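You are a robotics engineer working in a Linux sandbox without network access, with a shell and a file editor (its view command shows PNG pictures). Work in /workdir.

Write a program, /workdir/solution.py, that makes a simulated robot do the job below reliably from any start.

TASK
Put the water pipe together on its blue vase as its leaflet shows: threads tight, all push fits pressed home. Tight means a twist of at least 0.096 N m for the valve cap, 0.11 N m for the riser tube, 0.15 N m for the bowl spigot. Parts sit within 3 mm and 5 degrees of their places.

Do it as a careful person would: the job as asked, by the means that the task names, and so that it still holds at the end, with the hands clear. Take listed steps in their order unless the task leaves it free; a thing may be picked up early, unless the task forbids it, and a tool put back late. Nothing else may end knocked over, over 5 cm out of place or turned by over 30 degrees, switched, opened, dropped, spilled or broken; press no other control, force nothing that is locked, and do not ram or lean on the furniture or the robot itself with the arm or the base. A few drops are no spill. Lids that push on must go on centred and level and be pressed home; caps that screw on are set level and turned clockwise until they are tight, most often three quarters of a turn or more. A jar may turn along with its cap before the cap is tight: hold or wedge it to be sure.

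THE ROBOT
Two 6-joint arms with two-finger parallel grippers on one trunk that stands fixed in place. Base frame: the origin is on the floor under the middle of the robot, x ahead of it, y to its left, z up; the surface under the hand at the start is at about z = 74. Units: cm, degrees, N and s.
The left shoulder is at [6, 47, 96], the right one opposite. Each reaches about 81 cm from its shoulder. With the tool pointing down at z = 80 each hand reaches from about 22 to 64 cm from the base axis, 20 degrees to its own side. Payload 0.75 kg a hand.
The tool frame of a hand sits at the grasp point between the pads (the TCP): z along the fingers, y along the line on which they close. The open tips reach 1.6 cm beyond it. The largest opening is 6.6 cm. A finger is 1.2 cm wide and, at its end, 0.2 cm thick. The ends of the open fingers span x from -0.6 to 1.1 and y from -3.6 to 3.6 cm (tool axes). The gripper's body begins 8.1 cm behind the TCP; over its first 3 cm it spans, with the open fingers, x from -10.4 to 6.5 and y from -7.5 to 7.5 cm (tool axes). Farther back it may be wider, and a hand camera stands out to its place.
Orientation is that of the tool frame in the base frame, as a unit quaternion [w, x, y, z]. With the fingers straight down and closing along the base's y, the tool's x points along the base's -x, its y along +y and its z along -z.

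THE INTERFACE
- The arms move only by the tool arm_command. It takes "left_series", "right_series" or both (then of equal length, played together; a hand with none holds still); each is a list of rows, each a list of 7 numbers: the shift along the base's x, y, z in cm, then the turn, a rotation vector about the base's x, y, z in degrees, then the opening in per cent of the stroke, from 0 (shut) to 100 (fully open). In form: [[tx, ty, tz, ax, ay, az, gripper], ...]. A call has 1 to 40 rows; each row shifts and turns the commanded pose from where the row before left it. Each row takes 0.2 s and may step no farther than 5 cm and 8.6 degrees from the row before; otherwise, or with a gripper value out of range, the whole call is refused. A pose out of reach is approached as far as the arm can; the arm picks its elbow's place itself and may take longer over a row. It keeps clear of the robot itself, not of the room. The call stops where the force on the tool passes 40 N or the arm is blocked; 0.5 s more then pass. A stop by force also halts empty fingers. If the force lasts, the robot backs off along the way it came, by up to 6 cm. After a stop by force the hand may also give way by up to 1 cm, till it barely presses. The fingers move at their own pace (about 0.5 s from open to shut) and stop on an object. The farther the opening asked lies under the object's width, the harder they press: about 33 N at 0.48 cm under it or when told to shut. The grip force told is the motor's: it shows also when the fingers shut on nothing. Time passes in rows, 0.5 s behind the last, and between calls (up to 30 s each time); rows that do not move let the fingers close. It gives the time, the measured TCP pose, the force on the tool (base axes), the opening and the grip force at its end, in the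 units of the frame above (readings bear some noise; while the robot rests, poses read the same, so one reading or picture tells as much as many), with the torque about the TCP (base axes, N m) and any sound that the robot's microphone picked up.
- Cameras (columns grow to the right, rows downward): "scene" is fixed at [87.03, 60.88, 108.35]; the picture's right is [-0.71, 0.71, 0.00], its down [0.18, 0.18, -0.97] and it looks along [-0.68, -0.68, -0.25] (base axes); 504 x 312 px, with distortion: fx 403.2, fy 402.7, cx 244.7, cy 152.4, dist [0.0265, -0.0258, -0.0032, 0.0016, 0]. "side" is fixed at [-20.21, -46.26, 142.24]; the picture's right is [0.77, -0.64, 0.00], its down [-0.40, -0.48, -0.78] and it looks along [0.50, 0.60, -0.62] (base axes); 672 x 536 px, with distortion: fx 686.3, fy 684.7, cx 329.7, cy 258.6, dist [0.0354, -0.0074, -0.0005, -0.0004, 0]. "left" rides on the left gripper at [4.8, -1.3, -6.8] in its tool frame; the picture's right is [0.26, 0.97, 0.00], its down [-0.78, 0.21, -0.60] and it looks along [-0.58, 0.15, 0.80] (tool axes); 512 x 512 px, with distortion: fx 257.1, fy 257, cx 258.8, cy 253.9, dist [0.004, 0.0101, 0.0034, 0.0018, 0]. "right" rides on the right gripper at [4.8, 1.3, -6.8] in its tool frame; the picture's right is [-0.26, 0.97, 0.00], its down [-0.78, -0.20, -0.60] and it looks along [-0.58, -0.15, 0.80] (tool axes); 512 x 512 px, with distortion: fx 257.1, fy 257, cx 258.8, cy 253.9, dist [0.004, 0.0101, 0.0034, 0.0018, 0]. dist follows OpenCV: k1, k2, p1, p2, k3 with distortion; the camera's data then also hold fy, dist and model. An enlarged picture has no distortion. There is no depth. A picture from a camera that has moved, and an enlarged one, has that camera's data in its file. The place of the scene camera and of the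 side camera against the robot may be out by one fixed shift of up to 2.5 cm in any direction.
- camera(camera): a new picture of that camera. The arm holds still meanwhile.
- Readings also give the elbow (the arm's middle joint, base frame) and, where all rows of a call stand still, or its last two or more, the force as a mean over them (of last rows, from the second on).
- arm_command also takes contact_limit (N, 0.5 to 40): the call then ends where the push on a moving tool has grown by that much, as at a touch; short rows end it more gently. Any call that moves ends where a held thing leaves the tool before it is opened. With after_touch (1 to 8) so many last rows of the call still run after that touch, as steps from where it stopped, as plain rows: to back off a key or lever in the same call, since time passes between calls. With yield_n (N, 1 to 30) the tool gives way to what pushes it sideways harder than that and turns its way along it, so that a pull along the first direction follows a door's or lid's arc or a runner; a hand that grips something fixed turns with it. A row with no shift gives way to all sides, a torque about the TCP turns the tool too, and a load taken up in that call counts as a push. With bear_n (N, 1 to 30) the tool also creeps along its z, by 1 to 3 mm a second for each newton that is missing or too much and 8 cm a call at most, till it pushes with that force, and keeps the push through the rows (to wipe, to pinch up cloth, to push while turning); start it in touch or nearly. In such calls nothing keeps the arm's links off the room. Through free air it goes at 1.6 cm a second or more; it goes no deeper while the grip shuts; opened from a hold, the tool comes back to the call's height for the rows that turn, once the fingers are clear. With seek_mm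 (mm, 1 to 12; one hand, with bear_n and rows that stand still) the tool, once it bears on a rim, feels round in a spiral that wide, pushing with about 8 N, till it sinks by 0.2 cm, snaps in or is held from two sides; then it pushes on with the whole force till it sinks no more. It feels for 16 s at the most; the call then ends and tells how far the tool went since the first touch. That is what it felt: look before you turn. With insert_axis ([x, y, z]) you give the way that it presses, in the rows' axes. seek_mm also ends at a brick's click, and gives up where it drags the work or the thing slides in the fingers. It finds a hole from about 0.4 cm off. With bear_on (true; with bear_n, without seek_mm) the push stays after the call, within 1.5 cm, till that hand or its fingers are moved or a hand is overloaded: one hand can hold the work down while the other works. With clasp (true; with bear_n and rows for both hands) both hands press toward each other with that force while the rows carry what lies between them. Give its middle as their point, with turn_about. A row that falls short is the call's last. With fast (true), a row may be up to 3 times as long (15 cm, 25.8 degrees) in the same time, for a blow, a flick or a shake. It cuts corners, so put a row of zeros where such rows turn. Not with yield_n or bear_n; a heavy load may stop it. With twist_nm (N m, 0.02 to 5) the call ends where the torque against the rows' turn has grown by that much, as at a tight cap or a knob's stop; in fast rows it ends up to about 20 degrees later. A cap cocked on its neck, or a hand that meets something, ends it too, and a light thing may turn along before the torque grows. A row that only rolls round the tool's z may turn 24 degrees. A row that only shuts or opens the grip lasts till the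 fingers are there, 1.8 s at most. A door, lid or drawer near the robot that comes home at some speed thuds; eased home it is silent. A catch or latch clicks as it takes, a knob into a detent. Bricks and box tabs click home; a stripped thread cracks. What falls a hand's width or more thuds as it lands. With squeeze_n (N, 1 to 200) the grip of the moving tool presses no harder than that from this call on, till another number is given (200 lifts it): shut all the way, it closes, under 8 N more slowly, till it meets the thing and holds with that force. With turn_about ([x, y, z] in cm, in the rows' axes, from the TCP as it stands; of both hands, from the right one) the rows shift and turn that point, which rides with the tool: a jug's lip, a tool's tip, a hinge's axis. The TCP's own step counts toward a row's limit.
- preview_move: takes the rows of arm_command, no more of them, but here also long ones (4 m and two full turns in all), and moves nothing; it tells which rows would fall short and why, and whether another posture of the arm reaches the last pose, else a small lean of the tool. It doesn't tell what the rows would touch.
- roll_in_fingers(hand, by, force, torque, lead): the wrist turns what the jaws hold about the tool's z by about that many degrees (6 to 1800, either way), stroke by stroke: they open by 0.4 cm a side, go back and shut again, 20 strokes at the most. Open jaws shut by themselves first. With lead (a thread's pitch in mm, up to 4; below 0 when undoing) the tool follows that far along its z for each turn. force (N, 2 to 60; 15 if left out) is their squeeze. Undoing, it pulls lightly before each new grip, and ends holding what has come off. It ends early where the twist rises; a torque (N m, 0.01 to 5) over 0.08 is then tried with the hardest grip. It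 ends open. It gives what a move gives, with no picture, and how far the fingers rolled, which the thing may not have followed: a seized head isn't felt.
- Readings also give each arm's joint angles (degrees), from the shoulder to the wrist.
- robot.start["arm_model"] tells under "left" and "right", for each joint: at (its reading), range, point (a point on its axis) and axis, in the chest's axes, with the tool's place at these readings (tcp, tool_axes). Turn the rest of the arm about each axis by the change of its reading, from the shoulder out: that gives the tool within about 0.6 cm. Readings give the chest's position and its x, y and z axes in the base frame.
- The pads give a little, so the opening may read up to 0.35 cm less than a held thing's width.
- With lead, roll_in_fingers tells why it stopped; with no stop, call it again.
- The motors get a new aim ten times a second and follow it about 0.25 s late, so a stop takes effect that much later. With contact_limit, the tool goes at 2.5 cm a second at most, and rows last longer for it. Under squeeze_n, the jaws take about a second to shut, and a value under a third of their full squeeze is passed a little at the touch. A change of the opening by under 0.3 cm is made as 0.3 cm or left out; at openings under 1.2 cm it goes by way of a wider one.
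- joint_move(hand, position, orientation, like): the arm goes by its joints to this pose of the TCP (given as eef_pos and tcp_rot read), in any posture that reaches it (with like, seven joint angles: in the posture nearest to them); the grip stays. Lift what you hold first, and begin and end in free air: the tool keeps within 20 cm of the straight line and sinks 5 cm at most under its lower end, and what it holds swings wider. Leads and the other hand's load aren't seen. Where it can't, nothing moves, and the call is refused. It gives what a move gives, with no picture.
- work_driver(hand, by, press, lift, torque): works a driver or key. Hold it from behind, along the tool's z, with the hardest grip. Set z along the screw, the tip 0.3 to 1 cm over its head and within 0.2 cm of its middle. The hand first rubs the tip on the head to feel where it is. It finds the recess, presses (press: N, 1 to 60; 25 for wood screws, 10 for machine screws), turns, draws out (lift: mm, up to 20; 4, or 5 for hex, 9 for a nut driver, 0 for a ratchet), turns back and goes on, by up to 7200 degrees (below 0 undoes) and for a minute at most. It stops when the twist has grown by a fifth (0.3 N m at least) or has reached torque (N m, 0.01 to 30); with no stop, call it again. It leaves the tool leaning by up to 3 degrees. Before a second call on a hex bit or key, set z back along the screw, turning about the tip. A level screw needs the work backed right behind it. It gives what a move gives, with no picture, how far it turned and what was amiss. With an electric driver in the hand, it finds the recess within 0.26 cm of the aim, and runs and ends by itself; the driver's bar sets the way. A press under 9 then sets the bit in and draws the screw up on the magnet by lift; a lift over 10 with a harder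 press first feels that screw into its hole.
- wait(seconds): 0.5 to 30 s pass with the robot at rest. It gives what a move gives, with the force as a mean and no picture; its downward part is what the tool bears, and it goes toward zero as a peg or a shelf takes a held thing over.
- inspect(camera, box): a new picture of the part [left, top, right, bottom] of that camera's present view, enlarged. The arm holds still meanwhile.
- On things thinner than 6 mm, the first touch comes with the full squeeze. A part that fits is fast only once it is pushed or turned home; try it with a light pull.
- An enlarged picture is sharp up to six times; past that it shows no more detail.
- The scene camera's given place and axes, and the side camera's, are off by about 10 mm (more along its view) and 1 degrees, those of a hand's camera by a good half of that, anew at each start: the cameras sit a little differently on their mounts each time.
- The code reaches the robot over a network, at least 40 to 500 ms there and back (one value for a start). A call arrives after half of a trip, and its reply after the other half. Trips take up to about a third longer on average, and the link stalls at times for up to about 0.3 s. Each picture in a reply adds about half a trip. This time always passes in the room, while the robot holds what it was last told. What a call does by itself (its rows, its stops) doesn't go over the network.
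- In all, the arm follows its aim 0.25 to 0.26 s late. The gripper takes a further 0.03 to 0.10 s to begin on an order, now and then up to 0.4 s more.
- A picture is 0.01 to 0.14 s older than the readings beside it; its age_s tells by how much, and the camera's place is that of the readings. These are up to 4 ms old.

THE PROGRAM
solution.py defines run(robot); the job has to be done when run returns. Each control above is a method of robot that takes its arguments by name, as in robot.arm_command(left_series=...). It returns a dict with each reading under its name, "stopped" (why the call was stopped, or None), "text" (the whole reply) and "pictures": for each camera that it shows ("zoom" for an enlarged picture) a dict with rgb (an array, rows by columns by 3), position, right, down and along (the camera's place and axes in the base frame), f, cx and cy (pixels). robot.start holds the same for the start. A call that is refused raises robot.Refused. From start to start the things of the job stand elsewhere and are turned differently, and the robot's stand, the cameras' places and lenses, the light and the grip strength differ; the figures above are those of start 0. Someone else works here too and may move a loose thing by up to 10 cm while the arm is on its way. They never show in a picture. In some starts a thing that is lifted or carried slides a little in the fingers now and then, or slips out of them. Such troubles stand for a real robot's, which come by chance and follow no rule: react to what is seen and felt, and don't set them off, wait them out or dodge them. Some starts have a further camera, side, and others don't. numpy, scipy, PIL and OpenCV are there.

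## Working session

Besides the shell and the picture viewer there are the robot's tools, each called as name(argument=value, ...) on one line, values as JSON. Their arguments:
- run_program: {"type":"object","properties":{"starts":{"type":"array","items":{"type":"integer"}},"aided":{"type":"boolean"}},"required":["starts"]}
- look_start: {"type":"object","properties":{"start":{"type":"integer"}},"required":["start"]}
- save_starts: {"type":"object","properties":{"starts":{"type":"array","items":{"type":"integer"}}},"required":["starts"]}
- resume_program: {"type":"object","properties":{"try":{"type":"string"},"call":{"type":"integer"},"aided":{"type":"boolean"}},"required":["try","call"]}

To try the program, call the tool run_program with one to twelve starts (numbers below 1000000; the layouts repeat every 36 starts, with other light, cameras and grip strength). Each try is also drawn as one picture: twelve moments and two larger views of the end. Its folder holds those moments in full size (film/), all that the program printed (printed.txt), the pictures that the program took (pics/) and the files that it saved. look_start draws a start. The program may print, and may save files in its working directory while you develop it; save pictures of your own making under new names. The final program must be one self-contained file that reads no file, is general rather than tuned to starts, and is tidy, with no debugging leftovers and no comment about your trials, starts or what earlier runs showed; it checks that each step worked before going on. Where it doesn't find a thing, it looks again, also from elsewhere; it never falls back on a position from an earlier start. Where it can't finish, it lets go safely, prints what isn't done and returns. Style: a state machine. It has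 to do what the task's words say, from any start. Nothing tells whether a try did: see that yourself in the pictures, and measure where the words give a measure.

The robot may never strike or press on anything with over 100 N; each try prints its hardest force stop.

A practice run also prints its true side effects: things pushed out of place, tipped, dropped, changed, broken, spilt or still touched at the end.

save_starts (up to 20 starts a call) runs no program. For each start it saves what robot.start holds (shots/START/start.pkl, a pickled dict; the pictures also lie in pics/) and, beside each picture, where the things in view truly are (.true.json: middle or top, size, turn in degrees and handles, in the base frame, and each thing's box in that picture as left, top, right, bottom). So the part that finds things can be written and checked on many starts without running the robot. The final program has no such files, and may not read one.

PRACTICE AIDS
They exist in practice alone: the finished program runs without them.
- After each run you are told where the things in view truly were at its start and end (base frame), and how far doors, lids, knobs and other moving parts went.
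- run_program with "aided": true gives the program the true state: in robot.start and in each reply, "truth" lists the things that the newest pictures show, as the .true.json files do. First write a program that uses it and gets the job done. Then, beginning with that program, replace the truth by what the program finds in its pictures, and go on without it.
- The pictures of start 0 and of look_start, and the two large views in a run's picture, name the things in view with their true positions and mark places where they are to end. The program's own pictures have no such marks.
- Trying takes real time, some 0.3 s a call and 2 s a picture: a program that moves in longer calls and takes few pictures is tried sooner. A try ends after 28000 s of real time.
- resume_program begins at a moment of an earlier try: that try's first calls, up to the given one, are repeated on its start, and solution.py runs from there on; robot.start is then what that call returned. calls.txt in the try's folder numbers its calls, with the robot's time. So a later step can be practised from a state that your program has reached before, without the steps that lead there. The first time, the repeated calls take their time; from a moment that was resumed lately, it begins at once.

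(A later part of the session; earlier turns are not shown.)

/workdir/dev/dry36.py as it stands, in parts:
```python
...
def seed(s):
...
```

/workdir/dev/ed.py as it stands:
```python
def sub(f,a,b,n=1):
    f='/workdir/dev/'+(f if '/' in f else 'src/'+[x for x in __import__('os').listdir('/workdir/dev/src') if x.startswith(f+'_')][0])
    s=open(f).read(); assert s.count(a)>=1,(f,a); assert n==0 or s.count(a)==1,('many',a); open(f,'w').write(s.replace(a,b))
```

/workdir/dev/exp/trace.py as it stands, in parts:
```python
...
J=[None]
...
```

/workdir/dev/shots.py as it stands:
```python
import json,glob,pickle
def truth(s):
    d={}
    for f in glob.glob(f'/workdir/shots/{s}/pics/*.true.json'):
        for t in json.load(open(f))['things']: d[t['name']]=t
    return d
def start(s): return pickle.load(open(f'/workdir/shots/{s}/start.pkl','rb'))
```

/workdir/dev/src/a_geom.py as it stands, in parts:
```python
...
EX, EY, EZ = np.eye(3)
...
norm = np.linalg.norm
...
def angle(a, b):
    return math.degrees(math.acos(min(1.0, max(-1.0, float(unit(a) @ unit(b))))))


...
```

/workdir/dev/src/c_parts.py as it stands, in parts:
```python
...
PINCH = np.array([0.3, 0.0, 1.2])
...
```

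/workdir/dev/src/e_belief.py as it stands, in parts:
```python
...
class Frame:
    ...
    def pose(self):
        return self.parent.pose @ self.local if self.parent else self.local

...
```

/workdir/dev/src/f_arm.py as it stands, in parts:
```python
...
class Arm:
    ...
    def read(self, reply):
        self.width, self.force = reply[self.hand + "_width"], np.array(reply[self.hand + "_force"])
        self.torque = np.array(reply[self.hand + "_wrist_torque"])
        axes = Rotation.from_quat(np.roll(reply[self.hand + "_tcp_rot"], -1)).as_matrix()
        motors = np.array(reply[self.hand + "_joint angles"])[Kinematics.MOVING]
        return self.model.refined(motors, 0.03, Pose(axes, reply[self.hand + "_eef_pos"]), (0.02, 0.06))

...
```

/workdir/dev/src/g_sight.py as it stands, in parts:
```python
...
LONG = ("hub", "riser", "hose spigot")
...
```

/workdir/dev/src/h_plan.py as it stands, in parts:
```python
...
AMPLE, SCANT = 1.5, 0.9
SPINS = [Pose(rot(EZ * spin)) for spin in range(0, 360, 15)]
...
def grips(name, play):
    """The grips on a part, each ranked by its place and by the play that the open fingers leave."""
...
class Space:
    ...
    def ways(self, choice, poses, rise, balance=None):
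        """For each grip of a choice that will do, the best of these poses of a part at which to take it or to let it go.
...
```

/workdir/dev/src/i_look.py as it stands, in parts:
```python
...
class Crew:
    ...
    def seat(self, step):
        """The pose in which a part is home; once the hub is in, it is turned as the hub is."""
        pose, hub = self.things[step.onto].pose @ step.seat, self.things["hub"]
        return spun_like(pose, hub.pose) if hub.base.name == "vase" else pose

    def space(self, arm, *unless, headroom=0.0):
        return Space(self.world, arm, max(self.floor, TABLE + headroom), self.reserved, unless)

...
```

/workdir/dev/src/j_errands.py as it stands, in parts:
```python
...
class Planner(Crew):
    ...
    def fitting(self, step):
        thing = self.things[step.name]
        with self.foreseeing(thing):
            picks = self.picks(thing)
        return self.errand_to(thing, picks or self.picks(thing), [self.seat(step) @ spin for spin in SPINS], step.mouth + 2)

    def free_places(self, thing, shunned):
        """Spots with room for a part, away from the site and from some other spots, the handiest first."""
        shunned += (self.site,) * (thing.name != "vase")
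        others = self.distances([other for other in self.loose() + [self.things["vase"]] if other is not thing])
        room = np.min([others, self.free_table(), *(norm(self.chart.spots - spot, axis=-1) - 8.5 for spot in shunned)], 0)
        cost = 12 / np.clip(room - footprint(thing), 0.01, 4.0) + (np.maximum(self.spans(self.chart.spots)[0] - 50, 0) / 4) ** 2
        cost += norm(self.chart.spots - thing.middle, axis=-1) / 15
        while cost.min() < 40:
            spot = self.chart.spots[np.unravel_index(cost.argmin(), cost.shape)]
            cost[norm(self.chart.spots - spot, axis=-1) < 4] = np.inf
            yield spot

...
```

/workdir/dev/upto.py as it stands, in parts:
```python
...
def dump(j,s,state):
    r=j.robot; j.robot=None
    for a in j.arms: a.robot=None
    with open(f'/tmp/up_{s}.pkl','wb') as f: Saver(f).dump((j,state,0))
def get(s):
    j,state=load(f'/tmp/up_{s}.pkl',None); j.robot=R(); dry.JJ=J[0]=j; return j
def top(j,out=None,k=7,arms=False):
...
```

```bash
cd /workdir/dev
cat src/g_sight.py; sleep 120; sort -n /tmp/a.txt | cut -c1-230
```

```text
# ---------------------------------------------------------------- learning from pictures

WORK_SPACE = np.array([[17.0, -54.0], [82.0, 54.0]])
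LONG = ("hub", "riser", "hose spigot")
SURE = 0.28
SYMMETRY = {"hub": 180, "rack": 360, "block": 90}


def resting(name, pose):
    """The pose nearest to this one in which a thing rests firmly on the table."""
    middle, firm = pose @ SHAPES[name].middle, rests(name)[name in ("hub", "hose spigot"):]
    rest = min(firm, key=lambda rest: abs(angle(rest.axis, EZ) - angle(pose.axis, EZ)))
    pose = pose.turned(swing(pose.axis, rot(EZ * (heading(pose.axis) - heading(rest.axis))) @ rest.axis), middle)
    if name == "hub":
        pose = pose.turned(swing(pose.R[:, 0], pose.R[:, 0] * [1, 1, 0]), middle)
    return pose.shifted(EZ * (rest @ SHAPES[name].middle - middle))


class Shot:
    """A picture from a hand's camera, to be used before that arm moves on."""

    def __init__(self, world, arm, box=None):
        self.world, self.arm, self.camera = world, arm, arm.tool.camera
        self.view = arm.picture(box)

    @classmethod
    def of(cls, world, arm, thing, margin=1.0):
        return cls(world, arm, arm.box_round(thing.middle, thing.shape.radius + margin))

    def blockers(self, *unless):
        inward = self.camera.pose.inv
        return [(shape, inward @ pose) for shape, pose in self.world.solids() if shape not in unless]

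    def shows(self, point):
        point = self.camera.pose.inv @ point
        return point[2] > 1 and self.view.holds(self.view.project(point))

    def slopes(self, frame, shape):
        point = frame.pose @ shape.middle
        return twice(self.camera.pose.R.T) @ (frame.slopes(point) - self.camera.slopes(point))

    def match(self, frame, shape, slack=variances([0.06, 0.06, 0.15], 1.0)):
        slopes = self.slopes(frame, shape)
        doubt = 2 * slopes @ self.world.belief.doubt @ slopes.T + slack
        return find(self.view, shape, self.camera.pose.inv @ frame.pose, self.blockers(shape), doubt)

    def tint(self, fit, name):
        """The share of a fitted thing that has the right colour."""
        points = fit.pose @ fit.shape.facing(fit.pose.inv.p)
        points = points[self.view.holds(self.view.project(points)) & ~hidden(points, fit.blockers)]
        if len(points) < 3:
            return 0.0
        return painted(sample(self.view.colour, self.view.project(points)[None]), PAINT[name]).mean()

    def convinces(self, fit, name):
        """Whether a fit is whole enough to stand for a new find; seen end-on, a long part is like any knob."""
        if fit.share < 0.6 or name in LONG and abs(fit.pose.axis @ unit(fit.pose.p)) > 0.93 and fit.score < 0.55:
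            return False
        return fit.weakest() > (0.25 if name in LONG else 0.38) and self.tint(fit, name) > 0.3

    def below(self, uv, height):
        """The point at this height that a pixel shows."""
        camera = self.camera.pose
        ray = self.view.ray(uv) @ camera.R.T
        return camera.p + ray * (height - camera.p[2]) / np.minimum(ray[..., 2:], -0.05)

    def beside(self, solids):
        """The pixels that look at the work space and show none of these placed shapes."""
        w, h = self.view.size
        spots = self.below(np.stack(np.meshgrid(np.arange(2, w, 4), np.arange(2, h, 4)), -1), TABLE + 2)
        mask = ((spots[..., :2] > WORK_SPACE[0]) & (spots[..., :2] < WORK_SPACE[1])).all(-1)
        mask = cv2.resize(mask.astype(np.uint8), (w, h))
        for shape, pose in solids:
            for solid in shape.solids:
                points = pose @ solid.corners
                if (points[:, 2] > 0.8).sum() > 2:
                    points[:, 2] = np.maximum(points[:, 2], 0.8)
                    corners = cv2.convexHull(self.view.project(points).astype(np.int32))
                    cv2.fillConvexPoly(mask, corners, 0)
                    cv2.polylines(mask, [corners], True, 0, 9)
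        return mask > 0

    def patches(self, paint, radius, mask):
        """The pixels at the middles of patches of about this colour and size."""
        colour = self.view.colour
        here = painted(colour, paint) & mask
        if paint == "steel":
            shine = np.log(colour[..., 2] + 0.3)
            streaked = cv2.dilate(abs(shine - cv2.GaussianBlur(shine, (0, 0), 3)), np.ones((5, 5), np.uint8)) > 0.07
            here = streaked & (cv2.erode(here.astype(np.uint8), np.ones((7, 7), np.uint8)) > 0)
        if paint == "white":
            here &= colour[..., 2] > 1.2
        here = pooled(here.astype(np.float32), 4)
        size = 0.2 * radius * self.view.f / (self.camera.pose.p[2] - TABLE)
        strength = cv2.GaussianBlur(here, (0, 0), 0.6 * size) - cv2.GaussianBlur(here, (0, 0), 1.8 * size)
        found = []
        while strength.max() > 0.07 and len(found) < 5:
            v, u = np.unravel_index(strength.argmax(), strength.shape)
            found.append(np.array([4 * u + 2, 4 * v + 2]))
            cv2.circle(strength, (int(u), int(v)), int(1.3 * size) + 2, 0, -1)
        return found

    def guesses(self, name, uv, reach, fallen):
        """How well each way of resting near this pixel suits the picture, as (score, name, pose in the room)."""
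        shape, camera, found = SHAPES[name], self.camera.pose, []
        blockers = self.blockers(shape)
        props = [blocker for blocker in blockers if blocker[0] in (SHAPES["rack"], SHAPES["block"])]
        for rest in rests(name)[:None if fallen else 2 if name in LONG else 1]:
            middles = np.array([self.below(uv, (rest @ shape.middle)[2] + rise) for rise in (0, 0.7, 2.3)])
            spot = middles[hidden(camera.inv @ (middles - 0.4 * EZ), props).argmin()] - rest @ shape.middle
            upright = abs(rest.axis[2]) > 0.99
            for yaw in range(0, SYMMETRY.get(name, 1) if upright else 360, 15 if shape.radius > 3.5 else 30):
                pose = camera.inv @ Pose(rot(EZ * yaw), spot) @ rest
                if yaw == 0:
                    near = [blocker for blocker in blockers if in_line(shape, pose, *blocker)]
                score, pose = search(self.view, shape, pose, reach, near)[0]
                found.append((score, name, camera @ pose))
        return sorted(found, key=first, reverse=True)

    def sheet(self):
        """The pose of the leaflet, as a sheet brighter than all round it, and how many cm of its border agree."""
        shine = cv2.dilate(self.view.tone.min(2), np.ones((3, 3), np.uint8))
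        paper = cv2.dilate(painted(self.view.colour, "paper").astype(np.uint8), np.ones((5, 5), np.uint8))
        rays = self.view.ray(np.stack(np.meshgrid(*map(np.arange, self.view.size // 8)), -1).reshape(-1, 2) * 8 + 4)
        free = ~hidden(20 * rays, self.blockers()[:4]).reshape(self.view.size[::-1] // 8)
        foot, top = SHAPES["leaflet"].corners[[0, 4]] * [1, 0, 1]
        up, long = unit(top - foot), norm(top - foot)
        border = [(foot + y * EY + s * long * up, up * (2 * s - 1)) for y in range(-18, 19, 4) for s in (0, 1)]
        border += [(foot + 21 * s * EY + h * up, s * EY) for h in range(3, 30, 4) for s in (1, -1)]
        points = np.array([[point - 0.6 * out, point + 0.9 * out] for point, out in border])
        spots = np.stack(np.meshgrid(np.arange(58, 88, 0.8), np.arange(-32, 18, 1.0), [TABLE]), -1).reshape(-1, 3)
        found = []
        for yaw in range(-14, 15, 2):
            uv = self.view.project(self.camera.pose.inv @ (points @ rot(EZ * yaw).T + spots[:, None, None]))
            u, v = np.moveaxis(np.clip(uv, 0, self.view.size - 1).astype(int), -1, 0)
            agree = np.clip((shine[v, u] @ [1, -1]) / 10, 0, 1) * paper[v, u][..., 0] - 0.5
            length = 8 * (agree * (self.view.holds(uv) & free[v // 8, u // 8]).all(-1)).sum(1)
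            found.append((length.max(), Pose(rot(EZ * yaw), spots[length.argmax()])))
        return max(found, key=first)

    def absorb(self, frame, fit, limit=35.0):
        """Corrects the belief by a fit, unless the two are too much at odds."""
        middle = fit.pose @ fit.shape.middle
        flaw = variances(0.015, 200 if fit.shape is SHAPES["ball"] else min(1.0, 2.0 / fit.shape.radius))
        squashed = any(arm.held is frame and "seal" in frame.name for arm in self.world.arms)
        flaw[:3, :3] += np.outer(middle, middle) * ((0.06 if squashed else 0.012) / min(fit.shape.radius, 4.0)) ** 2
        for coarseness in (30.0, 1.0):
            slopes = fit.root @ self.slopes(frame, fit.shape)
            miss = -fit.misfit(self.camera.pose.inv @ frame.pose)
            noise = coarseness * (1 + (0.52 / fit.score) ** 7) * (np.eye(6) + fit.root @ flaw @ fit.root.T)
            if coarseness > 1:
                fit.surprise = self.world.belief.surprise(slopes, miss, noise / 15)
                if fit.surprise > limit:
                    return False
            self.world.belief.learn(slopes, miss, noise)
        return True


class Chart:
    """What the pictures have shown of the table top, in squares of 1 cm."""

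    def __init__(self):
        x, y = np.meshgrid(*(np.arange(low, high + 1) for low, high in WORK_SPACE.T), indexing="ij")
        self.spots = np.stack([x, y, np.full(x.shape, TABLE)], -1)
        self.seen, self.bare, self.searched = np.zeros((3, *x.shape))

    def add(self, shot):
        points = shot.camera.pose.inv @ self.spots
        uv = shot.view.project(points)
        seen = shot.view.holds(uv) & (sample(shot.beside(shot.blockers()).astype(np.float32), uv) > 0.5)
        seen = seen * np.clip((60 - norm(points, axis=-1)) / 20, 0, 1)
        self.seen += seen
        self.searched += seen
        self.bare += seen * (sample(shot.view.colour, uv)[..., 1] < 0.22)

    def wipe(self, spot, radius):
        stale = (norm((self.spots - spot)[..., :2], axis=-1) < radius) & (self.bare < 0.1 * self.seen)
        self.seen[stale] = 0

    def away(self, squares):
        """For each square, the distance to the nearest of these."""
        return ndimage.distance_transform_edt(~squares) if squares.any() else np.full(squares.shape, 99.0)

    def clutter(self):
        """Squares on which something other than the table or a known thing was seen."""
        return ndimage.binary_opening((self.seen > 0.3) & (self.bare < 0.1 * self.seen), np.ones((2, 2)))

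    def read(self, values, points):
        return ndimage.map_coordinates(values, np.moveaxis(points[..., :2] - WORK_SPACE[0], -1, 0), order=1, mode="nearest")


class World:
    def __init__(self, robot):
        self.belief, self.chart, self.sounds = Belief(), Chart(), collections.Counter()
        self.arms = [Arm(robot, self.belief, self.sounds, hand) for hand in HANDS]
        self.arms[0].other, self.arms[1].other = self.arms[::-1]
        self.things = {name: Thing(self.belief, name) for name in SHAPES}

    def known(self):
        return [thing for thing in self.things.values() if thing.known]

    def solids(self):
        hands = [(shape, arm.tool.pose) for arm in self.arms for shape in fingers(round(arm.width, 2))]
        return hands + [(thing.shape, thing.pose) for thing in self.known()]

    def pin(self, thing, pose, shift, turn, limit=20.0):
        """Learns that a thing has a pose, along those of the room's axes for which the deviation is small."""
        slopes, noise = thing.slopes(thing.middle), variances(shift, turn)
        miss = difference(pose, thing.pose, thing.pivot)
        if self.belief.surprise(slopes, miss, noise) < limit:
            self.belief.learn(slopes, miss, noise)

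    def settle(self, thing, slack=1.0):
        """Learns that a thing rests on the table, if it seems to."""
        pose = resting(thing.name, thing.pose)
        upright = abs(pose.axis[2]) > 0.99
        rack = self.things["rack"]
        if thing.name != "ball" and (upright or rack.known and norm(rack.middle - thing.middle) > 13):
            self.pin(thing, pose, slack * np.array([9, 9, 0.03 if upright else 0.08]),
                     slack * np.array([0.2, 0.2, 90]) if upright else 90, limit=14.0)

    def relax(self):
        """Lets newer pictures count for more than older ones."""
        for arm in self.arms:
            arm.tool.relax(0.004)
        for thing in self.known():
            if not thing.parent:
                thing.loosen(variances(0.05, 0.4))

    def doubt_between(self, frame, other, point):
        slopes = frame.slopes(point) - other.slopes(point)
        return slopes @ self.belief.doubt @ slopes.T

    def check(self, shot, thing, mover=None, least=0.36):
        """Looks for a thing where it should be: the fit if it is there, None if it is out of sight, else False.

        The mover is the frame that takes the blame if the thing shows clearly better a little way off.
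        """
        fit = shot.match(thing, thing.shape)
        if fit.share < (0.15 if fit.score > 0.65 else 0.3) and fit.outline.length < 10:
            return None
        if mover and fit.score < 0.62:
            moved = shot.match(thing, thing.shape, variances(0.5, 6.0))
            if moved.score > max(fit.score + 0.12, 0.5) and moved.share > max(0.8 * fit.share, 0.3):
                fit = moved
                mover.jostle()
        if 0.36 <= fit.score < least:
            return None
        patchy = thing.name in LONG and not thing.parent and fit.weakest() < 0.4 * fit.score
        seen = fit.score >= least and not patchy and shot.tint(fit, thing.name) >= 0.25
        if seen and not shot.absorb(thing, fit):
            if mover and fit.score > 0.55:
                mover.jostle()
            seen = shot.absorb(thing, fit)
        if not seen:
            return False if fit.share > 0.6 or fit.outline.length > 10 and fit.score < 0.25 else None
        sight = unit(shot.camera.pose.p - thing.middle)
        if all(angle(sight, other) > 15 for other in thing.sightings):
            thing.sightings.append(sight)
            thing.trust += fit.score - 0.3
        return fit

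    def review(self, shot):
        """Checks the known things in a picture, and forgets those that are missed more often than seen."""
        for thing in sorted(self.known(), key=lambda thing: -thing.shape.radius):
            if thing.name in PAINT and shot.shows(thing.middle):
                seen = thing.trust > SURE and self.check(shot, thing)
                if seen is False and not thing.parent and self.check(Shot.of(self, shot.arm, thing), thing) is False:
                    thing.trust = min(thing.trust - 0.25, SURE)

    def scan(self, shot, paints, fallen):
        """Looks in a picture for the missing things of these colours."""
        for paint in paints:
            for name in PAINTS[paint][3]:
                if self.things[name].trust > SURE or name == "block" and not self.things["rack"].known:
                    continue
                mask = shot.beside(shot.blockers(*[SHAPES["rack"], SHAPES["block"]] * (paint in ("red", "steel") or fallen)))
                radius = min(SHAPES[name].radius, 5.0)
                leads = [shot.guesses(name, uv, 1.0 + 0.6 * radius, fallen)[0] for uv in shot.patches(paint, radius, mask)]
                for score, _, pose in sorted(leads, key=first, reverse=True)[:2]:
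                    if score > (0.27 if name in LONG else 0.33) and self.things[name].trust <= SURE:
                        self.identify(shot.arm, name, pose, fallen)

    def identify(self, arm, name, pose, fallen):
        """Takes a close picture of what may be a missing thing, and weighs it against the others of its colour."""
        spot = pose @ SHAPES[name].middle
        shot = Shot(self, arm, arm.box_round(spot, SHAPES[name].radius + 1.2))
        camera = shot.camera.pose
        uv, fits = shot.view.project(camera.inv @ spot), []
        doubt = twice(camera.R.T) @ variances([0.5, 0.5, 0.9], 5.0) @ twice(camera.R)
        for rival in PAINTS[PAINT[name]][3]:
            shape = SHAPES[rival]
            if self.things[rival].trust > SURE and norm(self.things[rival].middle - spot) > shape.radius:
                continue
            guesses = shot.guesses(rival, uv, 1.0 + abs(shape.radius - SHAPES[name].radius), fallen or shape.radius < 2.5)
            for score, _, guess in guesses[:2]:
                for spin in (0, 180) if rival == "hub" else (0,):
                    if score > max(0.26, guesses[0][0] - 0.08):
                        fit = find(shot.view, shape, camera.inv @ guess @ Pose(rot(EZ * spin)), shot.blockers(shape), doubt)
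                        if shot.convinces(fit, rival):
                            odd = guess.axis[2] < 0.7 and rival not in LONG and not fallen
                            fits.append(((fit.score - 0.25 - 0.08 * odd) * fit.outline.length ** 0.4, rival, fit))
        if fits:
            _, name, fit = max(fits, key=first)
            if fit.score > 0.44 and fit.score - 0.3 > self.things[name].trust:
                self.admit(shot, self.things[name], fit)

    def reconsider(self, arm, thing, fit):
        """Takes a loose thing to lie in some other way if that suits a close picture clearly better."""
        trust, thing.trust = thing.trust, fit.score - 0.2
        self.identify(arm, thing.name, thing.pose, True)
        thing.trust = trust

    def admit(self, shot, thing, fit):
        pose = shot.camera.pose @ fit.pose
        if thing.name == "ball" or thing.name == "bead" and pose.axis[2] < 0:
            pose = pose.turned(swing(pose.axis, EZ if thing.name == "ball" else -pose.axis), pose @ thing.pivot)
        thing.put(spun_like(pose, thing.pose) if thing.shape.round else pose, variances(4.0, 12.0))
        thing.trust, thing.sightings = fit.score - 0.3, [unit(shot.camera.pose.p - thing.middle)]
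        shot.absorb(thing, fit)
        if thing.trust > SURE:
            self.settle(thing, 8.0)
        else:
            thing.loosen(variances(0.4, 4.0))
        self.chart.wipe(thing.middle, thing.shape.radius + 0.6 * thing.shape.height)

    def seek_leaflet(self, arm):
        length, pose = Shot(self, arm).sheet()
        leaflet = self.things["leaflet"]
        if (length - 25) / 70 > leaflet.trust:
            leaflet.put(pose, variances(1.0, 2.0))
            leaflet.trust = (length - 25) / 70
36 64s [ 39. -11.] down 2 tug 0 offer 1 ['collar 14', 'dish 19'] []
37 233s [35. 12.] down 2 tug 8 offer 0 ['hub 14'] [("In 'choose': no way was found to bring the hose spigot to its place.", 1), ('Not done: hose spigot, riser, collar, bead, dish, bowl spigot, orange ', 1)]
39 268s [ 46. -18.] down 2 tug 8 offer 1 ['riser 20'] [("In 'choose': no way was found to bring the hose spigot to its place.", 1), ('Not done: hose spigot, riser, collar, bead, dish, bowl spigot, orange ', 1)]
40 109s [ 40. -12.] down 3 tug 0 offer 0 ['hose spigot 15'] [("In 'choose': no way was found to bring the riser to its place.", 5), ('Not done: riser, collar, bead, dish, bowl spigot, orange seal, head, l', 1)]
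```

```bash
cd /workdir/dev; cat dry36.py; cat upto.py; for n in 37 39 40; do echo == $n; cut -c1-200 /tmp/dry_$n.txt | tail -32; done
```

```text
"""Dry runs seeded from the truth: dry36.py starts..."""
import dry,io,contextlib as cl
from dry import *
from shots import truth,start
class RB:
    Refused=KeyError
    def __init__(s,st): s.start=st
def seed(s):
    j=Job(RB(start(s%36))); Tt=truth(s%36); rng=np.random.default_rng(s); b=np.array(Tt['valve ball']['centre'])*[1,1,0]+74*EZ
    k=s>35
    for a in j.arms:
        a.tool.base.local=a.tool.base.local.shifted(k*rng.normal(0,[.9,.9,.2])); a.tool.errors[0]=k*rng.normal(0,.7*Tool.OFFSET); a.tool.correct(np.zeros(18))
    def put(n,p):
      p=p.shifted(k*rng.normal(0,[.1,.1,.04])*(3 if n in FIXTURES else 1)); j.things[n].put(p,variances(.1,1)); j.things[n].trust=1; j.things[n].sightings=[EZ]
    put('rack',Pose(p=b)); put('block',Pose(p=b+[-13.5,-14.5,0])); put('leaflet',Pose(p=b+[31.5,-18,0]))
    for n,t in sorted(Tt.items(),key=lambda x:x[0] in('riser tube','bowl spigot')):
        if n not in NAME: continue
        n=NAME[n]; tree=j.space(j.arms[0]).tree; c=[]
        for k in range(12):
            h={'hub':t['yaw']-90,'hose spigot':t['yaw']}.get(n,rng.uniform(0,360))
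            R=rot(EZ*h)@rot(EY*t['tilt'])@rot(EZ*(100 if n=='hub' else 0)); p=Pose(R,t['centre']-R@SHAPES[n].middle)
            c.append((min(tree.query(cloud(n,p))[0].min(),1),p))
        put(n,max(c,key=first)[1])
    j.floor=TABLE; j.fence(); return j
def fa(s,t): t.trust=1
Crew.find_again=fa
if __name__=='__main__':
  for s in map(int,sys.argv[1:]):
    j=dry.JJ=seed(s); o=io.StringIO(); t0=time.process_time()
    with cl.redirect_stdout(o): T.f=o; traced(j,j.arrange)
    L=o.getvalue().split('\n'); open(f'/tmp/dry_{s}.txt','w').write(o.getvalue())
    er=[l.split('ERRAND ')[1] for l in L if 'ERRAND' in l]; big=[' '.join(re.match(r'\w+ ([a-z ]+) (\d+)',e).groups()) for e in er if float(re.search(r'\d+\.\d+',e)[0])>14]
    builtins.print(s,f'{time.process_time()-t0:.0f}s',j.things['vase'].pose.p[:2].round(),'down',sum('STATE set_down' in l for l in L),'tug',sum('STATE tug' in l for l in L),'offer',sum('STATE offer' in l for l in L),big,collections.Counter(l[:70] for l in L if l.startswith(("In '","Not")) or 'Error' in l).most_common(),flush=True)
"""upto.py starts...: dry run until the first trouble; pickles the job to /tmp/up_N.pkl"""
from dry36 import *
def dump(j,s,state):
    r=j.robot; j.robot=None
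    for a in j.arms: a.robot=None
    with open(f'/tmp/up_{s}.pkl','wb') as f: Saver(f).dump((j,state,0))
def get(s):
    j,state=load(f'/tmp/up_{s}.pkl',None); j.robot=R(); dry.JJ=J[0]=j; return j
def top(j,out=None,k=7,arms=False):
    im=np.full((70*k,110*k,3),255,np.uint8)
    def px(p): p=np.atleast_2d(p); return np.c_[(55-p[:,1])*k,(85-p[:,0])*k].astype(int)
    for u,v in px(j.chart.spots[abs(j.inside)<.5]): cv2.circle(im,(int(u),int(v)),1,(0,200,0),-1)
    for t in j.world.known():
        P=cloud(t.name,t.pose)
        for (u,v),z in zip(px(P),P[:,2]):
            if 0<=u<110*k and 0<=v<70*k: im[v,u]=(max(0,200-12*(z-74)),120,min(255,12*max(z-74,0)))
    for t in j.world.known():
        if not t.parent: u,v=px(t.middle)[0]; cv2.putText(im,t.name[:6],(int(u)+8,int(v)-8),0,.4,(0,0,0),1)
    for a in j.arms:
        u,v=px(a.model.shoulder)[0]; cv2.circle(im,(int(u),int(v)),70*k,(200,200,200),1)
        if arms:
            P,r=arm_balls(a.tool,a.tool.q[None],hand_balls(round(a.width,1)))
            for (u,v),rr in zip(px(P[0]),r): cv2.circle(im,(int(u),int(v)),int(rr*k),(0,0,255),1)
    if out: cv2.imwrite(out,im)
    return im
if __name__=='__main__':
  for s in map(int,sys.argv[1:]):
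    j=dry.JJ=J[0]=seed(s); state=j.arrange
    while state and state!=j.give_up:
        try: state=state()
        except Trouble as t: builtins.print(s,state.__name__,j.todo[0].name,t); break
    dump(j,s,state and state.__name__)
== 37
The valve cap took a twist of 0.40 N m.
632 STATE confirm valve cap 0s cpu 89 120M
632 CONFIRM valve cap True -0.0 0.0 0
632 STATE choose hose spigot 0s cpu 89 120M
632 ERRAND right hose spigot 4.25 fit [-0.38  0.7 ] tilts 0.0 0.0
632 STATE tug hose spigot 0s cpu 117 145M
643 STATE choose hose spigot 0s cpu 117 145M
643 ERRAND right hose spigot 4.2 fit [-0.38  0.7 ] tilts 0.0 0.0
643 STATE tug hose spigot 0s cpu 142 145M
654 STATE choose hose spigot 0s cpu 142 145M
654 ERRAND right hose spigot 4.16 fit [-0.38  0.7 ] tilts 0.0 0.0
654 STATE tug hose spigot 0s cpu 168 145M
665 STATE choose hose spigot 0s cpu 168 145M
665 ERRAND right hose spigot 4.22 fit [-0.38  0.7 ] tilts 0.0 0.0
665 STATE tug hose spigot 0s cpu 194 145M
676 STATE choose hose spigot 0s cpu 194 145M
676 ERRAND right hose spigot 4.16 fit [-0.38  0.7 ] tilts 0.0 0.0
676 STATE tug hose spigot 0s cpu 220 145M
687 STATE choose hose spigot 0s cpu 220 145M
687 ERRAND right hose spigot 4.22 fit [-0.38  0.7 ] tilts 0.0 0.0
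687 STATE tug hose spigot 0s cpu 245 145M
698 STATE choose hose spigot 0s cpu 245 145M
698 ERRAND right hose spigot 4.16 fit [-0.38  0.7 ] tilts 0.0 0.0
698 STATE tug hose spigot 0s cpu 272 145M
709 STATE choose hose spigot 0s cpu 272 145M
709 ERRAND right hose spigot 4.22 fit [-0.38  0.7 ] tilts 0.0 0.0
709 STATE tug hose spigot 0s cpu 296 145M
720 STATE choose hose spigot 0s cpu 297 145M
In 'choose': no way was found to bring the hose spigot to its place.
720 STATE give_up hose spigot 0s cpu 299 145M
720 STATE finish hose spigot 0s cpu 299 145M
Not done: hose spigot, riser, collar, bead, dish, bowl spigot, orange seal, head, lid
== 39
The valve cap took a twist of 0.40 N m.
195 STATE confirm valve cap 0s cpu 57 112M
195 CONFIRM valve cap True 0.0 0.0 0
195 STATE choose hose spigot 0s cpu 57 112M
195 ERRAND right hose spigot 7.3 fit [-0.28  3.5 ] tilts 0.0 0.0
195 STATE tug hose spigot 0s cpu 87 146M
207 STATE choose hose spigot 0s cpu 87 146M
207 ERRAND right hose spigot 4.3 fit [-0.28  0.7 ] tilts 0.0 0.0
207 STATE tug hose spigot 0s cpu 115 146M
218 STATE choose hose spigot 0s cpu 115 146M
218 ERRAND right hose spigot 4.17 fit [-0.28  1.7 ] tilts 0.0 0.0
218 STATE tug hose spigot 0s cpu 141 146M
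229 STATE choose hose spigot 0s cpu 141 146M
229 ERRAND right hose spigot 4.2 fit [-0.28  0.7 ] tilts 0.0 0.0
229 STATE tug hose spigot 0s cpu 165 146M
240 STATE choose hose spigot 0s cpu 165 146M
240 ERRAND right hose spigot 4.23 fit [-0.28  1.7 ] tilts 0.0 0.0
240 STATE tug hose spigot 0s cpu 193 146M
251 STATE choose hose spigot 0s cpu 193 146M
251 ERRAND right hose spigot 4.2 fit [-0.28  0.7 ] tilts 0.0 0.0
251 STATE tug hose spigot 0s cpu 217 146M
262 STATE choose hose spigot 0s cpu 217 146M
262 ERRAND right hose spigot 4.23 fit [-0.28  1.7 ] tilts 0.0 0.0
262 STATE tug hose spigot 0s cpu 243 146M
273 STATE choose hose spigot 0s cpu 243 146M
273 ERRAND right hose spigot 4.2 fit [-0.28  0.7 ] tilts 0.0 0.0
273 STATE tug hose spigot 0s cpu 267 146M
284 STATE choose hose spigot 0s cpu 267 146M
In 'choose': no way was found to bring the hose spigot to its place.
284 STATE give_up hose spigot 0s cpu 270 146M
284 STATE finish hose spigot 0s cpu 270 146M
Not done: hose spigot, riser, collar, bead, dish, bowl spigot, orange seal, head, lid
== 40
488 STATE confirm valve cap 0s cpu 294 146M
488 CONFIRM valve cap True -0.0 0.0 0
488 STATE choose hose spigot 0s cpu 294 146M
488 ERRAND left hose spigot 15.53 [27.72 11.78 85.28] [0.  1.7] tilts 12.0 37.01
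488 STATE take hose spigot 0s cpu 295 146M
494 STATE carry hose spigot 0s cpu 296 146M
494 ERRAND left hose spigot 8.13 fit [0.  1.7] tilts 12.0 102.0
494 STATE fit hose spigot 0s cpu 296 146M
504 STATE choose hose spigot 0s cpu 297 146M
504 STATE fasten hose spigot 0s cpu 297 146M
504 STATE press hose spigot 0s cpu 297 146M
510 STATE confirm hose spigot 0s cpu 297 146M
510 STATE press hose spigot 0s cpu 297 146M
523 STATE confirm hose spigot 0s cpu 298 146M
523 CONFIRM hose spigot True 0.0 0.0 -9
523 STATE choose riser 0s cpu 298 146M
In 'choose': no way was found to bring the riser to its place.
523 STATE recover riser 0s cpu 318 146M
525 STATE choose riser 0s cpu 318 146M
In 'choose': no way was found to bring the riser to its place.
525 STATE recover riser 0s cpu 337 146M
525 STATE choose riser 0s cpu 337 146M
In 'choose': no way was found to bring the riser to its place.
525 STATE recover riser 0s cpu 357 146M
525 STATE choose riser 0s cpu 357 146M
In 'choose': no way was found to bring the riser to its place.
525 STATE recover riser 0s cpu 377 146M
525 STATE choose riser 0s cpu 377 146M
In 'choose': no way was found to bring the riser to its place.
525 STATE give_up riser 0s cpu 380 146M
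525 STATE finish riser 0s cpu 380 146M
Not done: riser, collar, bead, dish, bowl spigot, orange seal, head, lid
```

```bash
cd /workdir/dev; pkill xargs; pkill -f dry36.py; sed -i 's/for k in range(12):/for _ in range(12):/' dry36.py; (nohup ./d36 $(seq 36 71) > /tmp/d1.txt 2>&1 &) ; sleep 560; sort -n /tmp/a.txt | cut -c1-230
```

```text
36 61s [ 39. -11.] down 2 tug 0 offer 1 [] []
37 44s [36. 11.] down 2 tug 0 offer 0 ['collar 14'] []
38 43s [42. 17.] down 0 tug 0 offer 1 [] []
39 85s [ 47. -21.] down 3 tug 0 offer 1 ['riser 25'] []
40 44s [ 39. -13.] down 3 tug 0 offer 1 ['riser 23'] []
41 59s [ 40. -11.] down 2 tug 1 offer 0 ['valve cap 27'] []
42 58s [ 41. -14.] down 0 tug 0 offer 1 [] []
43 51s [35. -7.] down 2 tug 0 offer 0 [] []
44 54s [ 48. -21.] down 1 tug 0 offer 1 [] []
45 65s [ 45. -17.] down 3 tug 0 offer 1 ['hub 14'] []
46 23s [ 39. -11.] down 10 tug 0 offer 0 [] [("In 'choose': no way was found to bring the white seal to its place.", 1), ('Not done: white seal, hub, ball, black seal, valve cap, hose spigot, r', 1)]
47 48s [36. -8.] down 2 tug 0 offer 2 ['valve cap 21'] []
48 67s [ 41. -12.] down 3 tug 0 offer 1 ['hub 15', 'collar 14'] []
49 59s [ 41. -13.] down 1 tug 0 offer 0 [] []
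50 74s [39. -9.] down 3 tug 0 offer 1 [] []
51 52s [ 40. -17.] down 2 tug 0 offer 0 ['hub 17'] []
52 50s [ 39. -11.] down 3 tug 1 offer 0 ['collar 29'] []
53 51s [33. 12.] down 1 tug 1 offer 1 ['hose spigot 26'] []
54 55s [33. 16.] down 2 tug 0 offer 0 ['hose spigot 14'] []
```

```bash
cd /workdir/dev; ps aux | grep -c "dry36.py [0-9]"; sort -n /tmp/a.txt | cut -c1-230; grep -v "^[0-9]* STATE" /tmp/dry_46.txt | cut -c1-200 | head -50
```

```text
0
36 61s [ 39. -11.] down 2 tug 0 offer 1 [] []
37 44s [36. 11.] down 2 tug 0 offer 0 ['collar 14'] []
38 43s [42. 17.] down 0 tug 0 offer 1 [] []
39 85s [ 47. -21.] down 3 tug 0 offer 1 ['riser 25'] []
40 44s [ 39. -13.] down 3 tug 0 offer 1 ['riser 23'] []
41 59s [ 40. -11.] down 2 tug 1 offer 0 ['valve cap 27'] []
42 58s [ 41. -14.] down 0 tug 0 offer 1 [] []
43 51s [35. -7.] down 2 tug 0 offer 0 [] []
44 54s [ 48. -21.] down 1 tug 0 offer 1 [] []
45 65s [ 45. -17.] down 3 tug 0 offer 1 ['hub 14'] []
46 23s [ 39. -11.] down 10 tug 0 offer 0 [] [("In 'choose': no way was found to bring the white seal to its place.", 1), ('Not done: white seal, hub, ball, black seal, valve cap, hose spigot, r', 1)]
47 48s [36. -8.] down 2 tug 0 offer 2 ['valve cap 21'] []
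48 67s [ 41. -12.] down 3 tug 0 offer 1 ['hub 15', 'collar 14'] []
49 59s [ 41. -13.] down 1 tug 0 offer 0 [] []
50 74s [39. -9.] down 3 tug 0 offer 1 [] []
51 52s [ 40. -17.] down 2 tug 0 offer 0 ['hub 17'] []
52 50s [ 39. -11.] down 3 tug 1 offer 0 ['collar 29'] []
53 51s [33. 12.] down 1 tug 1 offer 1 ['hose spigot 26'] []
54 55s [33. 16.] down 2 tug 0 offer 0 ['hose spigot 14'] []
55 40s [ 41. -13.] down 2 tug 0 offer 0 ['hub 14'] []
56 112s [ 44. -16.] down 2 tug 1 offer 2 [] []
57 60s [ 41. -13.] down 2 tug 0 offer 0 ['hose spigot 17'] []
58 38s [ 41. -13.] down 3 tug 0 offer 0 ['ball 14'] []
59 56s [ 40. -14.] down 3 tug 0 offer 1 ['riser 18'] []
60 59s [ 41. -14.] down 0 tug 0 offer 0 ['valve cap 22'] []
61 64s [35. -8.] down 2 tug 0 offer 1 [] []
62 53s [ 38. -11.] down 2 tug 0 offer 2 ['valve cap 18'] []
63 52s [36.  8.] down 3 tug 0 offer 0 ['hub 15'] []
64 57s [38.  9.] down 2 tug 0 offer 0 [] []
65 45s [40. 16.] down 3 tug 0 offer 2 ['hub 20', 'riser 19', 'bowl spigot 15'] []
66 73s [31. -5.] down 2 tug 0 offer 1 [] []
67 82s [38. -9.] down 2 tug 0 offer 2 [] []
68 47s [ 38. -11.] down 2 tug 0 offer 0 [] []
69 53s [ 41. -12.] down 1 tug 0 offer 0 ['hub 16', 'collar 14'] []
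70 52s [ 41. -12.] down 3 tug 0 offer 0 [] []
71 47s [ 39. -10.] down 2 tug 0 offer 0 ['hub 15'] []
451 ERRAND right lid 2.83 [ 53.  -18.   74.3] [0.  2.8] tilts 0.0 0.0
457 ERRAND right lid 1.75 [ 53.  -18.   74.3] [0.  2.8] tilts 0.0 0.0
462 ERRAND left vase 6.25 [ 39. -11.  74.] [0.  9.4] tilts 36.0 36.0
468 ERRAND left vase 3.44 [ 39. -11.  74.] [-0.   9.4] tilts 36.0 36.0
473 ERRAND left white seal 2.06 [46.  19.  74.3] [2.18 2.15] tilts 0.0 0.0
479 ERRAND left white seal 1.1 [46.  19.  74.3] [2.18 2.15] tilts 0.0 0.0
484 ERRAND left white seal 2.06 [47.  33.  74.3] [2.18 2.15] tilts 0.0 0.0
490 ERRAND left white seal 0.96 [47.  33.  74.3] [2.18 2.15] tilts 0.0 0.0
495 ERRAND left white seal 2.06 [46.  19.  74.3] [2.18 2.15] tilts 0.0 0.0
501 ERRAND left white seal 1.1 [46.  19.  74.3] [2.18 2.15] tilts 0.0 0.0
506 ERRAND left white seal 2.06 [47.  33.  74.3] [2.18 2.15] tilts 0.0 0.0
512 ERRAND left white seal 0.96 [47.  33.  74.3] [2.18 2.15] tilts 0.0 0.0
517 ERRAND left white seal 2.06 [46.  19.  74.3] [2.18 2.15] tilts 0.0 0.0
523 ERRAND left white seal 1.1 [46.  19.  74.3] [2.18 2.15] tilts 0.0 0.0
528 ERRAND left white seal 2.06 [47.  33.  74.3] [2.18 2.15] tilts 0.0 0.0
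534 ERRAND left white seal 0.96 [47.  33.  74.3] [2.18 2.15] tilts 0.0 0.0
539 ERRAND left white seal 2.06 [46.  19.  74.3] [2.18 2.15] tilts 0.0 0.0
545 ERRAND left white seal 1.1 [46.  19.  74.3] [2.18 2.15] tilts 0.0 0.0
550 ERRAND left white seal 2.06 [47.  33.  74.3] [2.18 2.15] tilts 0.0 0.0
556 ERRAND left white seal 0.96 [47.  33.  74.3] [2.18 2.15] tilts 0.0 0.0
In 'choose': no way was found to bring the white seal to its place.
Not done: white seal, hub, ball, black seal, valve cap, hose spigot, riser, collar, bead, dish, bowl spigot, orange seal, head, lid
```

```bash
cd /workdir/dev; cat > /tmp/t.py <<'E'
import sys; sys.path.insert(0,'/workdir/dev')
from upto import *
j=dry.JJ=J[0]=seed(46); state=j.arrange
with cl.redirect_stdout(io.StringIO()):
  while not (j.ready and state==j.choose): state=state()
dump(j,46,'choose')
j=get(46); top(j,'/tmp/t.png')
step=j.todo[0]; th=j.things[step.name]; P=builtins.print
P(j.site,j.things['vase'].pose.p,th.middle,th.pose.axis)
picks=j.picks(th); P([(w.arm.hand,round(w.cost,1),(w.grip.pose@PINCH).round(1),round(angle(w.grip.pose.axis,-EZ))) for w in picks][:12],len(picks))
for arm in j.arms:
    puts=j.space(arm,th).ways(grips(th.name,AMPLE),[j.seat(step)@s for s in SPINS],step.mouth+2)
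    P(arm.hand,[(round(w.cost,1),(w.grip.pose@PINCH).round(1),round(angle(w.grip.pose.axis,-EZ))) for w in puts][:8],len(puts))
P(j.fitting(step))
E
python3 /tmp/t.py
```

```text
Traceback (most recent call last):
  File "/tmp/t.py", line 5, in <module>
    while not (j.ready and state==j.choose): state=state()
                                                   ~~~~~^^
  File "/workdir/dev/src/k_job.py", line 153, in take
    lie = self.grasp(arm, thing, self.errand.grip, self.errand.start)
  File "/workdir/dev/src/k_job.py", line 136, in grasp
    arm.reach(backed(tool(), back), 0.2 + back / 10)
    ~~~~~~~~~^^^^^^^^^^^^^^^^^^^^^^^^^^^^^^^^^^^^^^^
  File "/workdir/dev/src/f_arm.py", line 136, in reach
    self.glide(pose if askew or norm(miss) > 1.0 else self.tool.pose.shifted(miss), pace)
    ~~~~~~~~~~^^^^^^^^^^^^^^^^^^^^^^^^^^^^^^^^^^^^^^^^^^^^^^^^^^^^^^^^^^^^^^^^^^^^^^^^^^^
  File "/workdir/dev/exp/trace.py", line 38, in new
    def new(*a,**k): r=old(*a,**k); hook(r,*a,**k); return r
                                    ~~~~^^^^^^^^^^
  File "/workdir/dev/exp/trace.py", line 95, in _
    if T.f is not sys.stdout: T.f.seek(T.f.tell()-1); print(' miss',(10*(arm.tool.pose@PINCH-pose@PINCH)).round(1),file=T.f)
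                              ~~~~~~~~^^^^^^^^^^^^^^
ValueError: negative seek position -1
```

View /tmp/t.png

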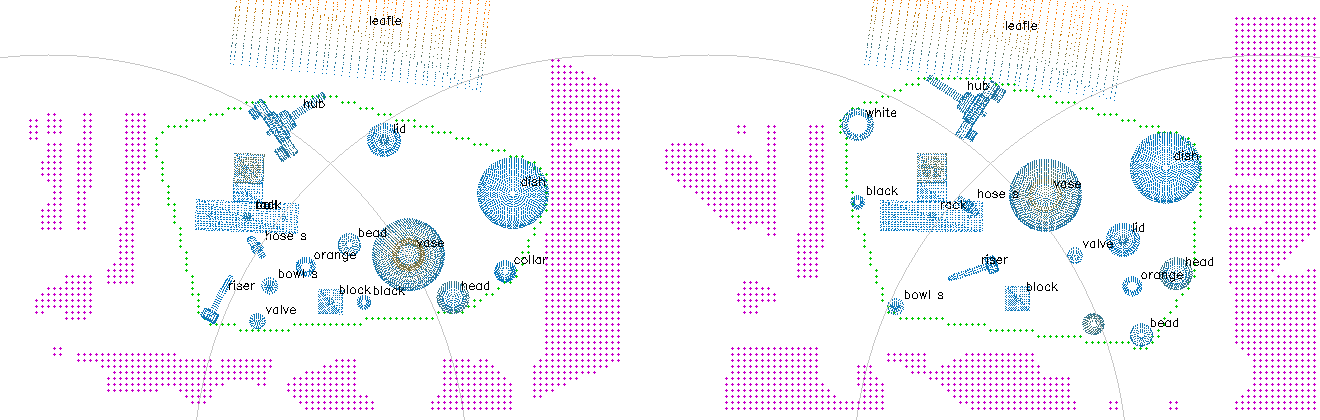

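```bash
cd /workdir/dev; sed -i 's/^with cl.redirect_stdout(io.StringIO()):/o=io.StringIO(); o.write("\\n"); T.f=o\nwith cl.redirect_stdout(o):/' /tmp/t.py; python3 /tmp/t.py 2>&1 | tail
```

```text
Traceback (most recent call last):
  File "/tmp/t.py", line 7, in <module>
    dump(j,46,'choose')
    ~~~~^^^^^^^^^^^^^^^
  File "/workdir/dev/upto.py", line 4, in dump
    r=j.robot; j.robot=None
      ^^^^^^^
AttributeError: 'Job' object has no attribute 'robot'
```

```bash
cd /workdir/dev; sed -i 's/    r=j.robot; j.robot=None/    pass/; s/ j.robot=R();//' upto.py; sed -i "s/^dump(j,46,'choose')//; s/^j=get(46); //" /tmp/t.py; python3 /tmp/t.py 2>&1 | tail
```

```text
[ 39. -11.  74.] [ 39. -11.  74.] [46.65 32.63 75.2 ] [0. 0. 1.]
[('left', np.float64(1.0), array([2.2, 0. , 2.1]), 0), ('left', np.float64(1.0), array([2.2, 0. , 2.1]), 0), ('left', np.float64(1.4), array([2.2, 0. , 2.1]), 12), ('left', np.float64(1.4), array([2.2, 0. , 2.1]), 12), ('left', np.float64(1.4), array([2.2, 0. , 2.2]), 12), ('left', np.float64(1.4), array([2.2, 0. , 2.2]), 12), ('left', np.float64(2.1), array([2.2, 0. , 2.2]), 24), ('left', np.float64(2.1), array([2.2, 0. , 2.2]), 24)] 8
left [] 0
right [(np.float64(1.6), array([2.2, 0. , 2.1]), 0), (np.float64(1.7), array([2.2, 0. , 2.1]), 0), (np.float64(2.0), array([2.2, 0. , 2.1]), 12), (np.float64(2.0), array([2.2, 0. , 2.1]), 12), (np.float64(2.1), array([2.2, 0. , 2.2]), 12), (np.float64(2.1), array([2.2, 0. , 2.2]), 12), (np.float64(2.4), array([2.2, 0. , 2.2]), 24), (np.float64(2.4), array([2.2, 0. , 2.2]), 24)] 8
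None
```

```bash
cd /workdir/dev; cat > /tmp/e.py <<'E'
from ed import sub
sub('j','''        cost += norm(self.chart.spots - thing.middle, axis=-1) / 15
''','''        cost += norm(self.chart.spots - thing.middle, axis=-1) / 15
        fitter = min((arm.model.shoulder for arm in self.arms), key=lambda shoulder: norm(shoulder - self.site))
        cost += np.clip(norm((self.chart.spots - fitter)[..., :2], axis=-1) / 2 - 28, 0, 7)
''')
E
python3 -c "exec(open('/tmp/e.py').read())"; ./d36 46 56 10 82 37 64;  grep ERRAND /tmp/dry_46.txt | cut -c1-200 | head -12
```

```text
10 67s [ 39. -11.] down 2 tug 1 offer 0 ['hub 19', 'riser 15'] []
37 43s [36. 11.] down 2 tug 0 offer 0 ['collar 14'] []
46 39s [ 39. -11.] down 10 tug 0 offer 0 [] [("In 'choose': no way was found to bring the white seal to its place.", 1), ('Not done: white seal, hub, ball, black seal, valve cap, hose spigot, r', 1)]
56 113s [ 44. -16.] down 2 tug 1 offer 2 [] []
64 56s [38.  9.] down 2 tug 0 offer 0 [] []
82 84s [ 39. -11.] down 2 tug 1 offer 0 ['hub 20', 'riser 15'] []
0 ERRAND right lid 2.83 [ 53.  -18.   74.3] [0.  2.8] tilts 0.0 0.0
6 ERRAND right lid 1.75 [ 53.  -18.   74.3] [0.  2.8] tilts 0.0 0.0
11 ERRAND left vase 6.25 [ 39. -11.  74.] [0.  9.4] tilts 36.0 36.0
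17 ERRAND left vase 3.44 [ 39. -11.  74.] [-0.   9.4] tilts 36.0 36.0
22 ERRAND left white seal 2.06 [46.  19.  74.3] [2.18 2.15] tilts 0.0 0.0
28 ERRAND left white seal 1.1 [46.  19.  74.3] [2.18 2.15] tilts 0.0 0.0
33 ERRAND left white seal 2.06 [47.  33.  74.3] [2.18 2.15] tilts 0.0 0.0
39 ERRAND left white seal 0.96 [47.  33.  74.3] [2.18 2.15] tilts 0.0 0.0
44 ERRAND left white seal 2.06 [46.  19.  74.3] [2.18 2.15] tilts 0.0 0.0
50 ERRAND left white seal 1.1 [46.  19.  74.3] [2.18 2.15] tilts 0.0 0.0
55 ERRAND left white seal 2.06 [47.  33.  74.3] [2.18 2.15] tilts 0.0 0.0
61 ERRAND left white seal 0.96 [47.  33.  74.3] [2.18 2.15] tilts 0.0 0.0
```

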